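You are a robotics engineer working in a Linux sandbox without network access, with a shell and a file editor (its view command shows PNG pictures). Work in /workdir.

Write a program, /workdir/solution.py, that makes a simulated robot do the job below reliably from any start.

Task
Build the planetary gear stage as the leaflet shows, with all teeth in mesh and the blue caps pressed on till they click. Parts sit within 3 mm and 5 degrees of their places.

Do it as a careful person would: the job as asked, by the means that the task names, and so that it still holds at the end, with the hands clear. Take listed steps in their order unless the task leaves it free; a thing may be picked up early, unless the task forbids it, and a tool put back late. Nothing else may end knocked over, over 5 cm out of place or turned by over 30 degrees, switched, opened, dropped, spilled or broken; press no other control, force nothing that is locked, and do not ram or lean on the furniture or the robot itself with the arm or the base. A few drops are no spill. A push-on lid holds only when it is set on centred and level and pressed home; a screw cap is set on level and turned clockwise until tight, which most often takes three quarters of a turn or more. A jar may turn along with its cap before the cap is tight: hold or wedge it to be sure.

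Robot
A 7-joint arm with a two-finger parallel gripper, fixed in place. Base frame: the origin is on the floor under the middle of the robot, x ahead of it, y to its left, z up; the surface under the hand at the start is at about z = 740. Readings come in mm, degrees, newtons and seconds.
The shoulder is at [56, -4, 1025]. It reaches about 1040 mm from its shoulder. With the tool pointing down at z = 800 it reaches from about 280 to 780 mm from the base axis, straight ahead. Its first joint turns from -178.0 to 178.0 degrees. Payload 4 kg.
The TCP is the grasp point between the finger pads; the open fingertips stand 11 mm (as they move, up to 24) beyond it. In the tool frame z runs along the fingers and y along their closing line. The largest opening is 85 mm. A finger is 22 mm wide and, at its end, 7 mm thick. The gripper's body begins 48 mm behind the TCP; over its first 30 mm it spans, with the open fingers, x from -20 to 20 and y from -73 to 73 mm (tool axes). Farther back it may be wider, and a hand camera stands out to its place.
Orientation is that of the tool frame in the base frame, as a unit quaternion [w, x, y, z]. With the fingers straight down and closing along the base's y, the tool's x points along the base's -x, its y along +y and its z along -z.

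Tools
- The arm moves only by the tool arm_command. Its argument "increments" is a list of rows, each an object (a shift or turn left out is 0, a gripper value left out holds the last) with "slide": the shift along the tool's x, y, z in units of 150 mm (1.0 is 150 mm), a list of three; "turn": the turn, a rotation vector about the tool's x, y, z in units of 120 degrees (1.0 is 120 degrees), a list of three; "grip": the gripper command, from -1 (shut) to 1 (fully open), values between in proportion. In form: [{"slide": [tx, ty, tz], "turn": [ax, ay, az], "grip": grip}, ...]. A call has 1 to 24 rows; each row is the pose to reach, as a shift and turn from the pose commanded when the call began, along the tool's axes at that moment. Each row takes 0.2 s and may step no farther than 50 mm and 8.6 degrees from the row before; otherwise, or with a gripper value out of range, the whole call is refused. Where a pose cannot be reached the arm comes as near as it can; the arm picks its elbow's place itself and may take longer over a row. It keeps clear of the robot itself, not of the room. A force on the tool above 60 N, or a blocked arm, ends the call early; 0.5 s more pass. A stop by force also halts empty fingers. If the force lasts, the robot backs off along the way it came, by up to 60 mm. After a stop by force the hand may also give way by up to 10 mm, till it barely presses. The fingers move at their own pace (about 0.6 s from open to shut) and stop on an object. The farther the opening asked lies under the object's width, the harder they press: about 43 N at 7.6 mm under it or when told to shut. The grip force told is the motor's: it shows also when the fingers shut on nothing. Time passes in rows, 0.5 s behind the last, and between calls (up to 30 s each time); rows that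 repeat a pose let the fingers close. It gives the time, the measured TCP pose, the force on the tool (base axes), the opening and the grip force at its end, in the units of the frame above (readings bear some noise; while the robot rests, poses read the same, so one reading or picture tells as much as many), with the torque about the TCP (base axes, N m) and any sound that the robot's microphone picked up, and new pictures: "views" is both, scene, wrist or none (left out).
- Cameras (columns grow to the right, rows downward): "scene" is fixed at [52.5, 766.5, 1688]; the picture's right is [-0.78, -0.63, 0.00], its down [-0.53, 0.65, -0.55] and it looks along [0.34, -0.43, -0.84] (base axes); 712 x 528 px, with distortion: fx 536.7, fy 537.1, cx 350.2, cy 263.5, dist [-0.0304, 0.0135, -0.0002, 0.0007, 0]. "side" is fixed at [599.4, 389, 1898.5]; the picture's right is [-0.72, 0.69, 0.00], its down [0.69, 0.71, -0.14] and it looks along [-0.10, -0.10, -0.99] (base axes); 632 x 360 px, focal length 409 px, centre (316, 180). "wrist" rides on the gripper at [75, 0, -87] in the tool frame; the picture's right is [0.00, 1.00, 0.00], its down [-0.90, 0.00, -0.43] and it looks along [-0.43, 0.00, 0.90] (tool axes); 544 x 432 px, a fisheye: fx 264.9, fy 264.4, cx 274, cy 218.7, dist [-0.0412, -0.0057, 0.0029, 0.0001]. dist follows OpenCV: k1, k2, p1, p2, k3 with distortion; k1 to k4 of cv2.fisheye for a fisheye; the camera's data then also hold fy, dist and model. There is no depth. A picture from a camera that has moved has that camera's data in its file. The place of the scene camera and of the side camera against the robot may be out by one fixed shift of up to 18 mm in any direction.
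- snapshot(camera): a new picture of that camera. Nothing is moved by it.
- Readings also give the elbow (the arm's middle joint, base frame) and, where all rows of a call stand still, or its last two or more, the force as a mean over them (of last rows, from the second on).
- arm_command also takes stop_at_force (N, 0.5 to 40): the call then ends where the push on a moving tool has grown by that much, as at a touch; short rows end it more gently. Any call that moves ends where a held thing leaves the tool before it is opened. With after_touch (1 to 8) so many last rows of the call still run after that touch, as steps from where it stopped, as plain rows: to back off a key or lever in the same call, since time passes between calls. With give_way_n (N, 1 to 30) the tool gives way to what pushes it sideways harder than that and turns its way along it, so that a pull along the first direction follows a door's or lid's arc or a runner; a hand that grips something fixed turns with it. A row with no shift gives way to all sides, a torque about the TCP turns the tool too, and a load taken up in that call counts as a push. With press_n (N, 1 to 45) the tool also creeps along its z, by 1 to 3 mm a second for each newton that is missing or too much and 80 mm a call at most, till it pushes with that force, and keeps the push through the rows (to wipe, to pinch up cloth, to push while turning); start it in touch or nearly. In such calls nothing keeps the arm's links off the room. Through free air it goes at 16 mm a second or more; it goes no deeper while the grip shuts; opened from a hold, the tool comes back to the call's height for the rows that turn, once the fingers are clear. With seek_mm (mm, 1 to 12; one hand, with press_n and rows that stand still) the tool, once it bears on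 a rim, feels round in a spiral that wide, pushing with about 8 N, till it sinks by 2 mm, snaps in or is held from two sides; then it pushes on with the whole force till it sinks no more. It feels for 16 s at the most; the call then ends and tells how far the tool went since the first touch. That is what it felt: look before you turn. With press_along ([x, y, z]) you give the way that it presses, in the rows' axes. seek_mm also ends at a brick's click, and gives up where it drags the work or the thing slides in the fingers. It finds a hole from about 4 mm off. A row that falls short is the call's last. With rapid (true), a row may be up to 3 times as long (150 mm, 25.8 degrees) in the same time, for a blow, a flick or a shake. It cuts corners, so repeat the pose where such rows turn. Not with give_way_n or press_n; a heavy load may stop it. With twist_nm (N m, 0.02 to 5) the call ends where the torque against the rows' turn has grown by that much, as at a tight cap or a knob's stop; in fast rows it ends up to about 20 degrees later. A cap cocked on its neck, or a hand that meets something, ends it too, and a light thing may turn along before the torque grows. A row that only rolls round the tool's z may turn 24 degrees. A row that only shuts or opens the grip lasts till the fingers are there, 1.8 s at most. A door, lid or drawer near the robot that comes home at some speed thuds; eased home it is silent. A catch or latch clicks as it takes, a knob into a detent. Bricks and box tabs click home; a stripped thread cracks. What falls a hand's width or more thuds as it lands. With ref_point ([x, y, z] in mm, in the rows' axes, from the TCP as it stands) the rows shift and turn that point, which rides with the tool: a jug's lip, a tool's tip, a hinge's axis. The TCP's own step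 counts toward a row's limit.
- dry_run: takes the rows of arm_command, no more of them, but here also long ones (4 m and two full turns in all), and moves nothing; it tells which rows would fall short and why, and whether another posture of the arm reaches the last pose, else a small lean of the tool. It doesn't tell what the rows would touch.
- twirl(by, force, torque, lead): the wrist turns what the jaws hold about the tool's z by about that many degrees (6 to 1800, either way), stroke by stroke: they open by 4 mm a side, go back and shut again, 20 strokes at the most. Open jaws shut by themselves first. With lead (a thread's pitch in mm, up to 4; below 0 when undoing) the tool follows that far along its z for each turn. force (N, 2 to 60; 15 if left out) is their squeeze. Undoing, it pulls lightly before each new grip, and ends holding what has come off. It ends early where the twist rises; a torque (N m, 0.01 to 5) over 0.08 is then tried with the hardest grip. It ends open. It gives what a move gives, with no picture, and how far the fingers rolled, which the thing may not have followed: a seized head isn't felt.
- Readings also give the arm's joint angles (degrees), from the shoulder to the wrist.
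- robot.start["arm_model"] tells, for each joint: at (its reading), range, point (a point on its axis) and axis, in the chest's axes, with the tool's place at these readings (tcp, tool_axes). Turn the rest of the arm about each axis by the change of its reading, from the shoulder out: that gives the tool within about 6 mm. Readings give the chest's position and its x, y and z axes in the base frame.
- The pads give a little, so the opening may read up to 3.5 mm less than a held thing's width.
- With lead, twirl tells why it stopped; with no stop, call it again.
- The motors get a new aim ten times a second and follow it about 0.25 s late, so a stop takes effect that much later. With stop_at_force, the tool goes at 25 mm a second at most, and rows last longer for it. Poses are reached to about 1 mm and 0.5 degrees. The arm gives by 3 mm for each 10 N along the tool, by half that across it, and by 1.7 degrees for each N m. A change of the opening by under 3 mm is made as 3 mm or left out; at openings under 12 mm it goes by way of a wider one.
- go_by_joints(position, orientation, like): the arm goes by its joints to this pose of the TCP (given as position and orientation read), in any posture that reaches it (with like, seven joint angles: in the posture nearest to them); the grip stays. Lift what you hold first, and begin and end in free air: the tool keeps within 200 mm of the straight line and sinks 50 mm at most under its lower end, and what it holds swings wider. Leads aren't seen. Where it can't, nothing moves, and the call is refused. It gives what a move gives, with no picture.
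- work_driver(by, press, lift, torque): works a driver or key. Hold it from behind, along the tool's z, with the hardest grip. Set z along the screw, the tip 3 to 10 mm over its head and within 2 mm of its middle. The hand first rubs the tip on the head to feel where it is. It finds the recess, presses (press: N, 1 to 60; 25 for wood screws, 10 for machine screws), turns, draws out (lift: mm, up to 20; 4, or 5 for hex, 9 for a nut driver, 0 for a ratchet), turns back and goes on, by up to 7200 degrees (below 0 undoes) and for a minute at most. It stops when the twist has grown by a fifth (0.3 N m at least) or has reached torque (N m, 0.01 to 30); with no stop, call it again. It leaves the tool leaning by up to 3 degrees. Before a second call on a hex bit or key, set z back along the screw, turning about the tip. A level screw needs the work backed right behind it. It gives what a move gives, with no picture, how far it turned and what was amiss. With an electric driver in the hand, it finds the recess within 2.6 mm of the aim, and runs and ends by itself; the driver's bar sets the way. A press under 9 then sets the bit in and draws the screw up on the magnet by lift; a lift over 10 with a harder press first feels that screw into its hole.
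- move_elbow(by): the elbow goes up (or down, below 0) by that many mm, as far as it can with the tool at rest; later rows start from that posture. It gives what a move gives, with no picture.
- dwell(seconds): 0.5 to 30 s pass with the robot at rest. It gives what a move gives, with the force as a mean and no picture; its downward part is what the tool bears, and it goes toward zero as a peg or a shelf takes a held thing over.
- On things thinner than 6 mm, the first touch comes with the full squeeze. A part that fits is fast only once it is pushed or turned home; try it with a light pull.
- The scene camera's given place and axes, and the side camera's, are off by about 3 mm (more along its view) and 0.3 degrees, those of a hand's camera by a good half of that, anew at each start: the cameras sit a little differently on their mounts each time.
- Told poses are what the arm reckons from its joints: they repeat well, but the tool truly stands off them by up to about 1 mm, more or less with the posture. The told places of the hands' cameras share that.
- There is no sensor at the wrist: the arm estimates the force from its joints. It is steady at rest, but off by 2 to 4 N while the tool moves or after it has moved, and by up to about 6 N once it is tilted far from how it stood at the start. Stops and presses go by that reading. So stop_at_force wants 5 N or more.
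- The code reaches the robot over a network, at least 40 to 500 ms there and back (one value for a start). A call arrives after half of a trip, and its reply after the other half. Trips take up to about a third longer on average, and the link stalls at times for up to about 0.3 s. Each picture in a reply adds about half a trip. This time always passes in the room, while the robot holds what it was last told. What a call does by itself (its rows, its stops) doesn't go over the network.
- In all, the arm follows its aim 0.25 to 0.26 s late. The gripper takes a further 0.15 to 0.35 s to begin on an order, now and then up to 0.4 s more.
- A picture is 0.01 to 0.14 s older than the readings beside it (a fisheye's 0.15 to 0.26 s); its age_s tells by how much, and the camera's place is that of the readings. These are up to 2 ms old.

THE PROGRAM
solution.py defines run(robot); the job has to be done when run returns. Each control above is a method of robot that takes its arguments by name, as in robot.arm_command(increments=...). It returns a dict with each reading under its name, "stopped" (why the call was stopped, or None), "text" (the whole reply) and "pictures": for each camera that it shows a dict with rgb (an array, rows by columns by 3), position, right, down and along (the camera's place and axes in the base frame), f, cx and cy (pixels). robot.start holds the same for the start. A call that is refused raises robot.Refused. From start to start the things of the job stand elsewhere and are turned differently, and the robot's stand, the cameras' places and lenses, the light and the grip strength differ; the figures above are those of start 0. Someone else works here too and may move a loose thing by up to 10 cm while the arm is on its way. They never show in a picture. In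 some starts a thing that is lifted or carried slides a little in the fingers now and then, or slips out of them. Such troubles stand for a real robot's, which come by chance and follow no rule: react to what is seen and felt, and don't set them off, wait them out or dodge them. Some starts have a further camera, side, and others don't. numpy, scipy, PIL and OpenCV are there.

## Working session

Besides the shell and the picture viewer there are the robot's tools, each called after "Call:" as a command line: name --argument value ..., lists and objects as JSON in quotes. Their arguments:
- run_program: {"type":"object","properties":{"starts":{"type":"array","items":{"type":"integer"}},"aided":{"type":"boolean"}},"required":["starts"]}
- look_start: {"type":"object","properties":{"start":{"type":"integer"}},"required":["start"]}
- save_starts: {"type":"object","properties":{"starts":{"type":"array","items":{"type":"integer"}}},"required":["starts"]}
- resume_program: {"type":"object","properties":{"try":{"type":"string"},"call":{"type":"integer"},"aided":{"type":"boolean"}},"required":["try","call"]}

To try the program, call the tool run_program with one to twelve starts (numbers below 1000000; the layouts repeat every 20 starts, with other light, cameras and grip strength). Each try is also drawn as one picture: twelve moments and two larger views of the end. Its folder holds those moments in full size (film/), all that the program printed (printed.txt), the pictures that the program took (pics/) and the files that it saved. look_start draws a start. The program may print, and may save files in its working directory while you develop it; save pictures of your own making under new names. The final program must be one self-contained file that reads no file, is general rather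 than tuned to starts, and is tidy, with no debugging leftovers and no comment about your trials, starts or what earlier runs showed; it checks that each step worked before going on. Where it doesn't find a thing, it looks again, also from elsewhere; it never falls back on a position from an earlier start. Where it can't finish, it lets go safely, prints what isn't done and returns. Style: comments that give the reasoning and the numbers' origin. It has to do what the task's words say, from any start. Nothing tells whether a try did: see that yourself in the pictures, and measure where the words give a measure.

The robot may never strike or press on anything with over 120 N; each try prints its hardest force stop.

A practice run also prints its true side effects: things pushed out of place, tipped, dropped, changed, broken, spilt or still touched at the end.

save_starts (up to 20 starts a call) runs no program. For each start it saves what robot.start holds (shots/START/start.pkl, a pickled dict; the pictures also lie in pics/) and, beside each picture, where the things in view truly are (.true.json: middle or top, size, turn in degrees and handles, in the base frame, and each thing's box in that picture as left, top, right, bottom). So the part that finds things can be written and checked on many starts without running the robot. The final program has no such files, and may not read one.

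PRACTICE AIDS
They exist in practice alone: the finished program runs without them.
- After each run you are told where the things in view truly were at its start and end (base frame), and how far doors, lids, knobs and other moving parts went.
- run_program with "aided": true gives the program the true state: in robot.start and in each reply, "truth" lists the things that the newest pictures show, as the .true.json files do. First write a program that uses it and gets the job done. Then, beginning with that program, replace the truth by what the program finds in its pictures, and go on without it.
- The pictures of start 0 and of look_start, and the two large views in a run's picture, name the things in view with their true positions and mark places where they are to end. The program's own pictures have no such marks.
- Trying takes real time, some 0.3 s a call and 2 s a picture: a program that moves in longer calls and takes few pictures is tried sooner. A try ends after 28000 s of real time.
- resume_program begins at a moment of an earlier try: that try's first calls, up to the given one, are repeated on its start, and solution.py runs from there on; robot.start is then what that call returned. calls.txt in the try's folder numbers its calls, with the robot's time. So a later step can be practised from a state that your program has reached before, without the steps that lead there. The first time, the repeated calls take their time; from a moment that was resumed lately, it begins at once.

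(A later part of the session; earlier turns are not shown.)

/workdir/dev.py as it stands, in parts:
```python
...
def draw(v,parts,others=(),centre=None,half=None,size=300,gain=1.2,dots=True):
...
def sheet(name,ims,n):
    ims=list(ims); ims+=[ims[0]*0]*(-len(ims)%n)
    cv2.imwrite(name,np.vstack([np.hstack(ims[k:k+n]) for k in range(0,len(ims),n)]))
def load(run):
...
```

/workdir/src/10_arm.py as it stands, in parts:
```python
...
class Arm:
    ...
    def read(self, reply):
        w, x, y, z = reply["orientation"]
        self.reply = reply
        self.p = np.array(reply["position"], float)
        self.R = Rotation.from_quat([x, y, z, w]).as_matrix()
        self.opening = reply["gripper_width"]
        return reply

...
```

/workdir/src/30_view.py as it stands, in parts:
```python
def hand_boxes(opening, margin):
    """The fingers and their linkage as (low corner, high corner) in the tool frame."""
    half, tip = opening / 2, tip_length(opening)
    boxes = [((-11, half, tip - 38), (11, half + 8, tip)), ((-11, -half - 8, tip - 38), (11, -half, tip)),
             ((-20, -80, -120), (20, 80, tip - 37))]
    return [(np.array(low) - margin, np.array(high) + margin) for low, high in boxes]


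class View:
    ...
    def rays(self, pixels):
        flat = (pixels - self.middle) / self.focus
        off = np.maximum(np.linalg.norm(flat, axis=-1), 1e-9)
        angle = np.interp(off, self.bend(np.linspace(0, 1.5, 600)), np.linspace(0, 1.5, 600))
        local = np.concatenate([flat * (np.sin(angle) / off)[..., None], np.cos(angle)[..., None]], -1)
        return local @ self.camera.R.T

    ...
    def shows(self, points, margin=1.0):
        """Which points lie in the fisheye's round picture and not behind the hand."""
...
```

Call:
run_program --starts '[8,14,4]'

```text
start 8: the program ran to its end; ended at 328 s after 130 calls; force stops 0; side effects: none; picture: runs/008_start8/film.png
truly, at the start (base frame, mm): planet carrier middle [430.0, 376.0, 773.0], turned 137.0 degrees; sealed bearing middle [307.0, 328.0, 745.0], turned -109.0 degrees; sealed bearing middle [606.0, 89.0, 745.0], turned 85.0 degrees; sun gear middle [376.0, 217.0, 778.0], turned 29.0 degrees; bronze planet bush middle [839.0, 139.0, 755.0], turned -159.0 degrees; planet gear middle [204.0, 633.0, 752.0], turned 80.0 degrees; bronze planet bush middle [650.0, -32.0, 755.0], turned -53.0 degrees; planet gear middle [224.0, 501.0, 752.0], turned -102.0 degrees; bronze planet bush middle [716.0, 350.0, 755.0], turned -147.0 degrees; planet gear middle [115.0, 470.0, 752.0], turned -6.0 degrees; bronze planet bush middle [499.0, 167.0, 755.0], turned 5.0 degrees; planet gear middle [137.0, 557.0, 752.0], turned -179.0 degrees; ring gear middle [327.0, 567.0, 748.0], turned 41.0 degrees; carrier plate middle [197.0, 393.0, 749.0], turned 137.0 degrees; coupling hub middle [549.0, 465.0, 754.0], turned -55.0 degrees; red coupling star middle [816.0, 80.0, 746.0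], turned 69.0 degrees
truly, at the end (base frame, mm): planet carrier middle [430.0, 376.0, 773.0], turned 137.0 degrees; sealed bearing middle [430.0, 376.0, 760.0], turned -161.0 degrees; sealed bearing middle [606.0, 89.0, 745.0], turned 85.0 degrees; sun gear middle [430.0, 376.0, 792.0], turned -5.0 degrees; bronze planet bush middle [406.0, 351.0, 775.0], turned 80.0 degrees; planet gear middle [204.0, 633.0, 752.0], turned 80.0 degrees; bronze planet bush middle [405.0, 400.0, 775.0], turned 90.0 degrees; planet gear middle [455.0, 353.0, 778.0], turned 153.0 degrees; bronze planet bush middle [454.0, 401.0, 775.0], turned -128.0 degrees; planet gear middle [115.0, 470.0, 752.0], turned -6.0 degrees; bronze planet bush middle [455.0, 352.0, 775.0], turned -57.0 degrees; planet gear middle [137.0, 557.0, 752.0], turned -179.0 degrees; ring gear middle [327.0, 567.0, 748.0], turned 41.0 degrees; carrier plate middle [197.0, 393.0, 749.0], turned 137.0 degrees; coupling hub middle [549.0, 465.0, 754.0], turned -55.0 degrees; red coupling star middle [816.0, 80.0, 746.0], turned 69.0 degrees
 [-1.07 -0.5   5.2 ] [-1.5  1.   1.6] stopped in row 20: the force on the tool changed by as much as was asked; the commanded pose now lies on the row's line, as far along as the tool got 
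  press [-0.87 -0.4   0.7 ] [-5.9 -3.7 18.4] 
  fingers 22 21.6 0.0 [-0.1  1.   0.7] 
  stack [-0.07  0.6  -0.  ] 0.06 0.61
  inspect sun [-0.13  0.37  0.  ] 0.4 0.92 0.93
  inspect bush [-0.92  0.1  -0.  ] 0.0 0.51 0.41
== bush 3 248.3
take bush range 790 room 17.9 heading 0 lean 16
  see bush [ 1.9   0.69 -0.  ] 0.0 0.82 0.69
  see bush [ 0.31 -0.1  -0.  ] -0.0 0.78 0.65
  lower [ 0.13  0.82 -0.5 ] [-2.   0.5 -0.1] None 
  fingers 0 15.6 36.3 [-2.8  0.   1.4] 
  in hand [-3.66  0.6  35.35]
set down [678.29 139.22 774.99] -40.15
  held [-0.26 -1.13 -0.07] -0.0 0.44 0.34
  lower [0.21 0.28 2.81] [-4.  -0.6  4. ] None 
  fingers 26 25.5 0.1 [-2.4 -0.1 -0.4] 
take bush range 640 room 36.3 heading 0 lean 0
  see bush [-0.65  0.44 -0.  ] -0.0 0.86 0.66
  see bush [ 0.13 -0.23 -0.  ] -0.0 0.81 0.43
  lower [0.03 0.2  0.  ] [-1.7  0.4  0.8] None 
  fingers 0 15.6 36.6 [-1.7  0.1  1.1] 
  in hand [-0.03  0.26 38.3 ]
  held [-1.17 -0.13 -0.  ] -0.0 0.71 0.50
  stack [ 0.04 -0.44  0.  ] 0.04 0.67
  joints [63.5, 38.9, 29.1, 93.9, -22.4, 53.0, -139.4]
  lower [-1.07 -1.32  4.59] [-1.9 -2.8  1.7] stopped in row 19: the force on the tool changed by as much as was asked; the commanded pose now lies on the row's line, as far along as the tool got 
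  press [-0.57 -0.22 -0.71] [-4.7 -4.6 17.3] 
  fingers 22 21.6 0.1 [-0.4 -0.3  0.2] 
  stack [-0.24  0.1   0.  ] -0.08 0.55
  inspect sun [-0.19  0.26  0.  ] -0.1 0.89 0.91
  inspect bush [-1.56 -1.56 -0.  ] 0.0 0.55 0.53
== planet 0 299.1
take planet range 527 room 32.4 heading 0 lean 0
  see planet [ 0.57  1.08 -0.  ] -0.9 0.95 0.91
  see planet [ 0.31 -0.    0.  ] 0.0 0.95 0.87
  lower [-0.23 -0.41 -0.62] [-1.1  0.8  0.7] None 
  fingers 0 25.5 37.0 [-1.8  1.3  1.1] 
  in hand [ 0.53  0.3  39.  ]
  held [-0.81 -1.1   0.  ] 0.2 0.79 0.76
  stack [-0.06  0.34  0.  ] 0.13 0.56
  joints [46.6, 40.6, 8.5, 85.5, -6.8, 54.4, -69.6]
  lower [ 0.36 -0.98  4.7 ] [-1.7 -0.7  1.9] stopped in row 17: the force on the tool changed by as much as was asked; the commanded pose now lies on the row's line, as far along as the tool got 
  press [ 0.36 -0.88  1.4 ] [-5.1 -5.7 18.7] 
  fingers 32 32.0 0.1 [-2.2  0.4  1.4] 
  stack [-0.63 -0.19  0.  ] 0.05 0.60
  inspect sun [-0.23  0.1   0.  ] -0.3 0.89 0.88
  inspect planet [-0.49  0.12  0.  ] 0.9 0.63 0.70

start 14: the program ran to its end; ended at 299 s after 120 calls; force stops 0; side effects: none; picture: runs/008_start14/film.png
truly, at the start (base frame, mm): planet carrier middle [529.0, 330.0, 773.0], turned -38.0 degrees; sealed bearing middle [705.0, 97.0, 745.0], turned 59.0 degrees; sealed bearing middle [391.0, 219.0, 745.0], turned -90.0 degrees; sun gear middle [817.0, -79.0, 778.0], turned -29.0 degrees; bronze planet bush middle [547.0, 21.0, 755.0], turned -56.0 degrees; planet gear middle [282.0, 598.0, 752.0], turned 110.0 degrees; bronze planet bush middle [483.0, 200.0, 755.0], turned 105.0 degrees; planet gear middle [222.0, 466.0, 752.0], turned 25.0 degrees; bronze planet bush middle [647.0, 43.0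, 755.0], turned -80.0 degrees; planet gear middle [322.0, 536.0, 752.0], turned 43.0 degrees; bronze planet bush middle [552.0, 102.0, 755.0], turned -135.0 degrees; planet gear middle [157.0, 346.0, 752.0], turned -50.0 degrees; ring gear middle [403.0, 457.0, 748.0], turned -39.0 degrees; carrier plate middle [280.0, 385.0, 749.0], turned -135.0 degrees; coupling hub middle [517.0, 146.0, 754.0], turned -46.0 degrees; red coupling star middle [740.0, -148.0, 746.0], turned -98.0 degrees
truly, at the end (base frame, mm): planet carrier middle [529.0, 330.0, 773.0], turned -38.0 degrees; sealed bearing middle [705.0, 97.0, 745.0], turned 59.0 degrees; sealed bearing middle [528.0, 330.0, 760.0], turned -117.0 degrees; sun gear middle [528.0, 330.0, 792.0], turned -19.0 degrees; bronze planet bush middle [501.0, 352.0, 775.0], turned 84.0 degrees; planet gear middle [282.0, 598.0, 752.0], turned 110.0 degrees; bronze planet bush middle [556.0, 309.0, 775.0], turned 40.0 degrees; planet gear middle [222.0, 466.0, 752.0], turned 25.0 degrees; bronze planet bush middle [507.0, 302.0, 775.0], turned 158.0 degrees; planet gear middle [556.0, 309.0, 778.0], turned -50.0 degrees; bronze planet bush middle [550.0, 358.0, 775.0], turned -94.0 degrees; planet gear middle [157.0, 346.0, 752.0], turned -50.0 degrees; ring gear middle [403.0, 457.0, 748.0], turned -39.0 degrees; carrier plate middle [280.0, 385.0, 749.0], turned -135.0 degrees; coupling hub middle [517.0, 146.0, 754.0], turned -46.0 degrees; red coupling star middle [740.0, -148.0, 746.0], turned -98.0 degrees
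0.  ] -0.15 0.63
  joints [-119.6, -52.0, -131.8, 76.4, -39.2, 68.4, 132.5]
  lower [-0.2   0.16 50.33] [0.5 0.1 0.4] stopped in row 6: the force on the tool changed by as much as was asked; the commanded pose now lies on the row's line, as far along as the tool got 
  SEEK [ 3.6  -2.14  1.33] clock: 234.7
position: [502.1, 350.7, 798.5]
orientation: [-0.006, 0.325, 0.946, 0.0]
force: [0.1, 0.3, 0.9]
mean force: [0.2, -0.14, 5.51]
wrist_torque: [0.03, 0.08, 0.12]
gripper_width: 16.0
gripper_force: 36.9
joint angles: [-121.1, -56.7, -133.7, 77.7, -42.8, 64.1, 135.5]
elbow: [228.7, 311.9, 1252.2]
joints allow a turn about the tool's z of: [320.0, -60.0]
the tool went since the first touch: [3.7, -2.1, -46.2]
chest position: [0.1, 0.2, 1024.9]
chest axes: [[1.0, 0.0, 0.0], [0.0, 1.0, 0.0], [0.0, 0.0, 1.0]]
stopped in row 6: it sank and bears again, or is held from two sides; the commanded pose is now the measured one
  press [ 3.9  -2.14  0.93] [-5.5 -3.4 20. ] 
  fingers 22 21.6 0.1 [ 0.2  0.8 -0.3] 
  stack [0.15 0.   0.  ] 0.28 0.61
  inspect sun [0.3  0.21 0.  ] -0.1 0.87 0.87
  inspect bush [-2.37  0.65 -0.  ] 0.0 0.49 0.34
== bush 3 241.4
take bush range 589 room 37.6 heading 0 lean 0
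  see bush [-2.84 -2.4  -0.  ] -0.0 0.86 0.65
  see bush [ 0.32 -0.15 -0.  ] -0.0 0.83 0.43
  lower [ 0.45 -0.21  0.  ] [1.8 0.3 0.2] None 
  fingers 0 16.0 36.4 [ 1.8 -0.1  0.1] 
  in hand [-0.43 -0.34 38.  ]
  held [2.38 1.38 0.01] -0.0 0.48 0.36
  stack [ 0.07 -0.55  0.  ] -0.46 0.62
  joints [-112.1, -71.6, -90.1, 81.3, -71.6, 92.7, -103.9]
  lower [2.09 1.32 4.33] [4.9 0.9 7.1] None 
  press [2.09 1.22 1.23] [ 1.3 -0.7 19. ] 
  fingers 22 21.6 0.1 [ 1.3 -0.7  0.6] 
  stack [0.12 0.52 0.  ] 0.18 0.62
  inspect sun [0.19 0.16 0.  ] 0.2 0.86 0.85
  inspect bush [-2.18 -2.75  0.  ] -0.0 0.53 0.60
== planet 0 271.8
take planet range 597 room 17.5 heading 0 lean 0
  see planet [-0.08 -0.58  0.  ] 0.7 0.95 0.92
  see planet [-0.09 -0.05  0.  ] -0.0 0.93 0.86
  lower [ 0.32  0.22 -0.92] [0.7 0.  0.5] None 
  fingers 0 25.6 37.3 [ 1.3 -0.7  0.5] 
  in hand [-0.18 -0.2  38.8 ]
  held [-1.43  0.49  0.01] 0.8 0.71 0.68
  stack [-0.4   0.05  0.  ] 1.15 0.59
  joints [-120.0, -67.7, -101.1, 70.0, -65.4, 88.0, -25.6]
  lower [0.88 0.23 4.63] [-1.5 -3.5  6.2] None 
  press [0.98 0.13 1.23] [-4.8 -4.2 18.2] 
  fingers 32 31.7 0.0 [ 0.7  0.1 -0.6] 
  stack [ 0.18 -0.06  0.  ] -0.94 0.52
  inspect sun [-0.62 -0.06  0.  ] -3.2 0.83 0.85
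  inspect planet [-0.38  0.53  0.  ] 4.8 0.64 0.74

start 4: the program ran to its end; ended at 336 s after 122 calls; force stops 0; side effects: gear planet is still touched; picture: runs/008_start4/film.png
truly, at the start (base frame, mm): planet carrier middle [443.0, 370.0, 773.0], turned -37.0 degrees; sealed bearing middle [286.0, 329.0, 745.0], turned 88.0 degrees; sealed bearing middle [351.0, 260.0, 745.0], turned 43.0 degrees; sun gear middle [748.0, 137.0, 778.0], turned 122.0 degrees; bronze planet bush middle [576.0, 435.0, 755.0], turned -92.0 degrees; planet gear middle [139.0, 502.0, 752.0], turned 89.0 degrees; bronze planet bush middle [646.0, 209.0, 755.0], turned -135.0 degrees; planet gear middle [69.0, 552.0, 752.0], turned -156.0 degrees; bronze planet bush middle [600.0, 197.0, 755.0], turned 117.0 degrees; planet gear middle [99.0, 648.0, 752.0], turned -78.0 degrees; bronze planet bush middle [669.0, -44.0, 755.0], turned -112.0 degrees; planet gear middle [203.0, 616.0, 752.0], turned -92.0 degrees; ring gear middle [350.0, 567.0, 748.0], turned -67.0 degrees; carrier plate middle [244.0, 443.0, 749.0], turned -67.0 degrees; coupling hub middle [753.0, 310.0, 754.0], turned 87.0 degrees; red coupling star middle [660.0, 393.0, 746.0], turned -104.0 degrees
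truly, at the end (base frame, mm): planet carrier middle [443.0, 370.0, 773.0], turned -37.0 degrees; sealed bearing middle [286.0, 329.0, 745.0], turned 88.0 degrees; sealed bearing middle [443.0, 370.0, 760.0], turned 11.0 degrees; sun gear middle [443.0, 370.0, 792.0], turned 119.0 degrees; bronze planet bush middle [471.0, 349.0, 775.0], turned -169.0 degrees; planet gear middle [472.0, 348.0, 824.0], turned -38.0 degrees; bronze planet bush middle [415.0, 391.0, 775.0], turned -16.0 degrees; planet gear middle [69.0, 552.0, 752.0], turned -156.0 degrees; bronze planet bush middle [464.0, 398.0, 775.0], turned 151.0 degrees; planet gear middle [99.0, 648.0, 752.0], turned -78.0 degrees; bronze planet bush middle [423.0, 342.0, 775.0], turned 146.0 degrees; planet gear middle [203.0, 616.0, 752.0], turned -92.0 degrees; ring gear middle [350.0, 567.0, 748.0], turned -67.0 degrees; carrier plate middle [244.0, 443.0, 749.0], turned -67.0 degrees; coupling hub middle [753.0, 310.0, 754.0], turned 87.0 degrees; red coupling star middle [660.0, 393.0, 746.0], turned -104.0 degrees
1.08  0.  ] 1.41 0.59
  joints [61.0, 39.1, 28.4, 93.0, -21.8, 53.4, -131.7]
  lower [ 0.81 -0.   50.58] [0.5 2.1 2.5] stopped in row 6: the force on the tool changed by as much as was asked; the commanded pose now lies on the row's line, as far along as the tool got 
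  SEEK [1.71 2.9  1.58] clock: 307.4
position: [422.9, 344.6, 798.4]
orientation: [0.002, -0.593, 0.805, 0.004]
force: [-0.6, 1.8, 0.3]
mean force: [-0.58, 1.21, 5.71]
wrist_torque: [-0.3, -0.07, 0.14]
gripper_width: 15.5
gripper_force: 34.3
joint angles: [59.1, 44.0, 25.8, 95.1, -25.3, 46.5, -129.3]
elbow: [216.0, 249.0, 1326.0]
joints allow a turn about the tool's z of: [70.0, -360.0]
the tool went since the first touch: [0.9, 2.9, -46.0]
chest position: [0.2, 0.3, 1024.7]
chest axes: [[1.0, 0.0, 0.0], [0.0, 1.0, 0.0], [0.0, 0.0, 1.0]]
stopped in row 6: it sank and bears again, or is held from two sides; the commanded pose is now the measured one
  press [2.01 3.2  1.48] [-5.  -2.2 18.7] 
  fingers 22 21.6 0.1 [-1.8  1.9  1. ] 
  stack [ 0.45 -0.53  0.  ] 0.06 0.45
  inspect sun [ 0.44 -0.61  0.  ] -1.6 0.83 0.89
  inspect bush [-1.1  -0.76 -0.  ] 0.0 0.68 0.70
== planet 0 316.2
take planet range 505 room 28.3 heading 0 lean 0
  see planet [3.03 1.36 0.  ] 1.3 0.88 0.89
  see planet [-0.28 -0.55  0.  ] -0.0 0.87 0.76
  lower [-0.49 -0.05  0.38] [-1.   2.7 -0.6] None 
  fingers 0 25.6 33.6 [2.3 2.3 1.3] 
  in hand [ 0.32  0.47 40.3 ]
  held [ 0.83  1.34 -0.  ] -0.0 0.61 0.56
  stack [-0.32  0.35  0.  ] -1.70 0.59
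  joints [47.1, 41.9, 11.9, 82.9, -9.6, 56.3, -78.4]
Traceback (most recent call last):
  File "solution.py", line 1014, in run
    build(robot)
    ~~~~~^^^^^^^
  File "solution.py", line 997, in build
    builder.fit(*step)
    ~~~~~~~~~~~^^^^^^^
  File "solution.py", line 968, in fit
    self.lower(p - UP * 3, turned, lean, 10, step=3)
    ~~~~~~~~~~^^^^^^^^^^^^^^^^^^^^^^^^^^^^^^^^^^^^^^
  File "solution.py", line 752, in lower
    reply = arm.send(poses + poses[-1:] * (2 if look else 0), stop_at_force=force, **({"views": "wrist"} if look else {}))
  File "solution.py", line 86, in send
    reply = self.read(self.robot.arm_command(increments=rows, **options))
                      ~~~~~~~~~~~~~~~~~~~~~~^^^^^^^^^^^^^^^^^^^^^^^^^^^^
Refused: row 1 steps farther than a row can; nothing moved
```

```bash
cd /workdir && grep -h -A1 "^survey" runs/008*/printed.txt | cut -c1-330; grep -v "^  see\|^[a-z_ ]*: " runs/008_start4/printed.txt | cut -c1-110 | head -90; cat > o1.py <<'E'
from dev import *
run,tag=sys.argv[1:3]; n=int(sys.argv[3]) if len(sys.argv)>3 else 4
V=[v for v in load(run) if v.tag in tag.split(',')]
if len(sys.argv)>4: V=eval('V['+sys.argv[4]+']')
ims=[]
for v in V:
    st=v.others if v.others else v.parts
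    big=v.tag in('calib','inspect')
    ims.append(draw(v,v.parts+v.others,size=1600//n,half=85 if big else 45,centre=v.parts[0].pose.p+[0,0,30] if big else None,gain=1.1))
sheet('v/a.png',ims,n)
E
python o1.py 008_start8 held,seated 4
```

```text
survey 10 bearing:1.00 bearing:1.00 star:0.98 plate:0.97 cap:0.96 cap:0.96 planet:0.95 cap:0.94 bush:0.93 hub:0.92 cap:0.92 planet:0.92 bush:0.90 planet:0.89 planet:0.88 bush:0.85 sun:0.84 bush:0.84 ring:0.71 carrier:0.69
calib 0.69 [ 0.24 -0.3   4.3 ] [-0.03  0.1   0.25] [ 72.42  -1.02 -83.55] [-0.43  0.    0.9 ] [526.63 330.63 740.47] -37.61
--
survey 10 bearing:0.98 cap:0.95 star:0.94 planet:0.93 cap:0.93 plate:0.93 bush:0.92 planet:0.92 cap:0.92 carrier:0.92 cap:0.92 bush:0.91 planet:0.91 hub:0.89 planet:0.89 bush:0.88 bush:0.87 sun:0.80 bearing:0.80 ring:0.75
calib 0.63 [ 0.03 -1.16 -0.94] [0.25 0.27 0.13] [ 75.32  -0.2  -87.73] [-0.43  0.    0.9 ] [441.81 369.38 740.22] -36.89
--
survey 10 bearing:1.00 sun:0.97 cap:0.97 plate:0.97 planet:0.96 bearing:0.96 cap:0.95 star:0.95 planet:0.95 planet:0.93 cap:0.93 cap:0.92 planet:0.91 hub:0.90 bush:0.85 bush:0.80 bush:0.79 bush:0.78 carrier:0.77 ring:0.77
calib 0.69 [ 0.31 -1.14 -0.97] [-0.13  0.1  -0.02] [ 77.56   0.34 -88.  ] [-0.43  0.    0.9 ] [430.53 376.64 740.01] -43.57
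survey 10 bearing:0.98 cap:0.95 star:0.94 planet:0.93 cap:0.93 plate:0.93 bush:0.92 planet:0.92 cap:0.92 carri
calib 0.63 [ 0.03 -1.16 -0.94] [0.25 0.27 0.13] [ 75.32  -0.2  -87.73] [-0.43  0.    0.9 ] [441.81 369.38 740.
== bearing None 92.0
take bearing range 385 room 32.8 heading 0 lean 0
  lower [-0.35  0.39 -0.12] [2.1 0.9 2. ] None 
  fingers 0 34.9 33.5 [2.2 1.7 2.2] 
  in hand [ 0.08  0.26 29.3 ]
  held [ 0.13  0.52 -0.  ] -0.0 0.88 0.83
  stack [0.17 0.01 0.  ] 0.81 0.48
  joints [41.5, 45.9, -4.0, 87.4, 3.9, 46.6, -38.9]
  lower [-0.3   0.73  8.18] [-1.4  1.1  1.8] stopped in row 5: the force on the tool changed by as much as was
  SEEK [-0.9   0.73  1.08] clock: 127.7
joints allow a turn about the tool's z of: [180.0, -250.0]
stopped in row 6: it sank and bears again, or is held from two sides; the commanded pose is now the measured o
  press [-1.2   0.83  0.78] [-6.5 -6.8 20. ] 
  fingers 41 40.7 0.0 [-1.6  0.9  0.1] 
  stack [ 0.12 -0.08  0.  ] -0.78 0.66
  inspect bearing [ 0.15  0.05 -0.  ] 0.0 0.89 0.89
== sun None 135.0
take sun range 698 room 57.3 heading 0 lean 4
  lower [ 0.68  0.22 -0.71] [-0.6  1.1  2.3] None 
  fingers 0 14.4 33.7 [0.2 0.  0.3] 
  in hand [-3.89  0.36 77.01]
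set down [686.21 124.73 817.09] -41.73
  held [-0.65  0.14 -0.05] 0.3 0.93 0.83
  lower [0.29 0.27 2.81] [-0.2  0.9  0.6] stopped in row 6: the force on the tool changed by as much as was as
  fingers 25 24.5 0.0 [-0.3  0.8  0.6] 
take sun range 641 room 57.2 heading 0 lean 0
  lower [ 0.14  0.05 -0.2 ] [ 0.8  0.8 -0.5] None 
  fingers 0 14.4 33.6 [1.2 0.9 0.5] 
  in hand [ 0.02 -0.12 76.2 ]
  held [-0.9   0.74 -0.  ] 0.9 0.50 0.62
  stack [-0.59 -0.13  0.  ] 0.20 0.64
  joints [41.6, 41.3, -3.7, 84.9, 2.9, 53.9, -37.8]
  lower [0.11 0.33 3.98] [-2.  -0.7  6.3] None 
  press [0.11 0.53 0.88] [-3.6 -1.2 18. ] 
  fingers 21 20.9 0.2 [-0.7  1.4  0. ] 
  stack [0.24 0.26 0.  ] -0.07 0.66
  inspect sun [ 0.28 -0.41  0.  ] 0.2 0.82 0.89
== bush 0 180.4
take bush range 671 room 34.2 heading 0 lean 0
  lower [ 0.3  0.2 -0.3] [2.2 0.7 1.8] None 
  fingers 0 15.5 33.6 [1.7 1.  1.4] 
  in hand [-0.45  0.   38.  ]
  held [ 3.2  -0.21 -0.  ] 0.0 0.25 0.20
  stack [-0.21  0.31  0.  ] 0.01 0.73
  joints [44.1, 41.8, 6.6, 82.8, -5.2, 55.9, -72.9]
  lower [ 0.45 -0.05 50.78] [ 1.   1.9 -0.5] stopped in row 6: the force on the tool changed by as much as was
  SEEK [-0.95  2.05  1.58] clock: 204.7
joints allow a turn about the tool's z of: [140.0, -300.0]
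stopped in row 6: it sank and bears again, or is held from two sides; the commanded pose is now the measured o
  press [-0.75  2.15  1.48] [-6.  -3.5 19.5] 
  fingers 22 21.6 0.0 [-0.5  0.9  1.4] 
  stack [ 0.84 -0.48  0.  ] -0.24 0.66
  inspect sun [ 0.18 -0.23  0.  ] 0.3 0.82 0.88
  inspect bush [ 1.6  -0.98 -0.  ] -0.0 0.59 0.71
== bush 1 211.8
take bush range 572 room 19.3 heading 0 lean 0
  lower [ 0.22  0.87 -0.6 ] [0.3 0.3 1.3] None 
  fingers 0 15.8 33.9 [0.2 1.1 2.4] 
  in hand [-0.44  0.66 37.7 ]
  held [2.67 1.68 0.  ] -0.0 0.27 0.28
  stack [-1.   -0.16  0.  ] 0.20 0.72
  joints [37.0, 46.1, -14.1, 75.6, 11.8, 59.7, 0.3]
  lower [-0.19 -0.8   4.78] [-0.4 -1.1  2. ] stopped in row 20: the force on the tool changed by as much as wa
  press [ 0.01 -0.7   1.48] [-5.2 -5.8 18.1] 
  fingers 22 21.6 0.1 [-1.5  3.3  1.7] 
  stack [ 0.58 -0.17  0.  ] -0.54 0.66
  inspect sun [ 0.15 -0.08  0.  ] 0.4 0.83 0.89
  inspect bush [ 0.77  2.31 -0.  ] -0.0 0.54 0.63
== bush 2 239.7
take bush range 618 room 28.3 heading 0 lean 0
  MOVED [706.57 257.19 740.  ]
take bush range 696 room 21.3 heading 0 lean 0
  lower [-0.07 -0.04 -1.  ] [ 0.9  1.8 -1.1] None 
  fingers 0 15.8 33.5 [ 0.8  1.5 -0.9] 
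  in hand [ 0.04 -0.01 37.4 ]
  held [ 0.63 -1.27  0.  ] 0.0 0.20 0.42
  stack [0.23 0.06 0.  ] 0.33 0.71
  joints [30.1, 44.7, -30.6, 84.8, 24.9, 57.5, 75.7]
  lower [-0.55 -0.42 51.18] [0.5 1.1 1.8] stopped in row 6: the force on the tool changed by as much as was as
  SEEK [ 3.05 -0.62  1.88] clock: 271.8
joints allow a turn about the tool's z of: [310.0, -120.0]
stopped in row 6: it sank and bears again, or is held from two sides; the commanded pose is now the measured o
  press [ 3.05 -0.22  1.78] [-3.4 -4.3 19.3] 
  fingers 22 21.6 0.1 [0.4 1.2 0.8] 
  stack [0.01 0.06 0.  ] -0.07 0.61
  inspect sun [ 0.11 -0.06  0.  ] -0.3 0.83 0.91
  inspect bush [-1.66  1.41 -0.  ] -0.0 0.60 0.64
== bush 3 279.4
```

View /workdir/v/a.png

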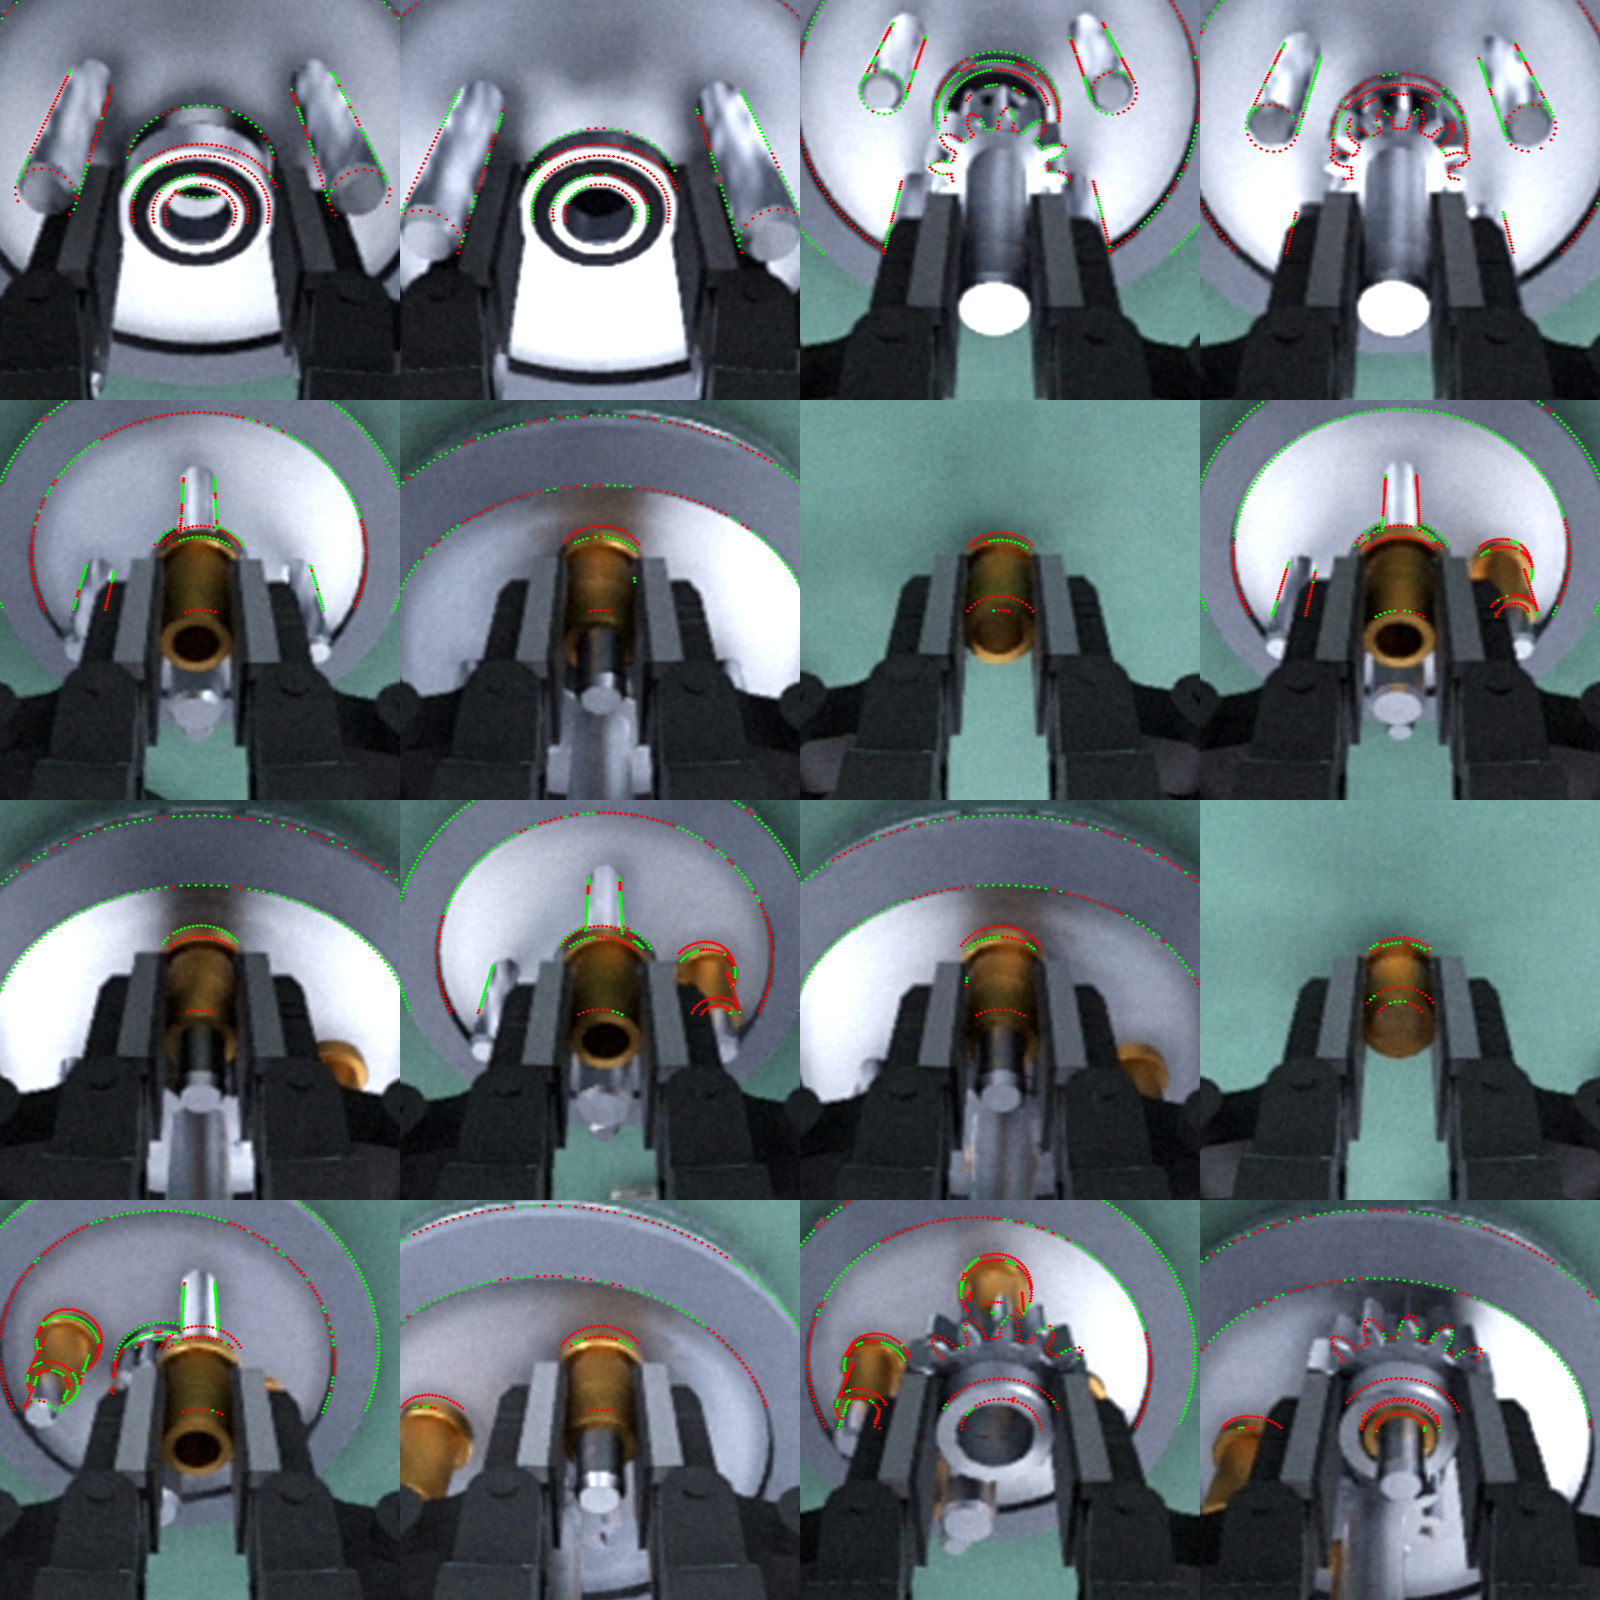

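```bash
cd /workdir && python - <<'E'
s=open('src/30_view.py').read()
a=s.index("    boxes = [((-11, half");b=s.index("    return [(np.array(low)")
s=s[:a]+'''    right = [((-11, half, tip - 38), (11, half + 7, tip)), ((-14, half + 6, tip - 50), (14, half + 16, tip - 18)),
             ((-20, half + 2, -120), (20, half + 36, tip - 40))]
    left = [((low[0], -high[1], low[2]), (high[0], -low[1], high[2])) for low, high in right]
    boxes = [*right, *left, ((-20, -50, -120), (20, 50, -42))]
'''+s[b:]
open('src/30_view.py','w').write(s)
E
cat > o2.py <<'E'
from dev import *
V=load('008_start8')+load('008_start14')
pick=[min(V,key=lambda v:abs(v.opening-o)+0.01*k) for k,o in enumerate((85,45,35,25.5,15.6,21.6))]
ims=[]
for v in pick:
    px=np.stack(np.meshgrid(*(np.arange(n,dtype=float) for n in v.size)),-1)
    m=v.shows(v.camera.p+300*v.rays(px),0).astype(np.uint8)
    im=np.ascontiguousarray((255*(v.rgb[...,::-1]/255)**0.6).astype(np.uint8))
    im[(m-cv2.erode(m,np.ones((3,3))))>0]=(0,0,255)
    ims.append(cv2.resize(im[180:,100:450],None,fx=1.7,fy=1.7))
sheet('v/a.png',ims,3)
E
python o2.py; python o1.py 008_start14 calib 3; cp v/a.png v/b.png; python o2.py
```

```text
(no output)
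```

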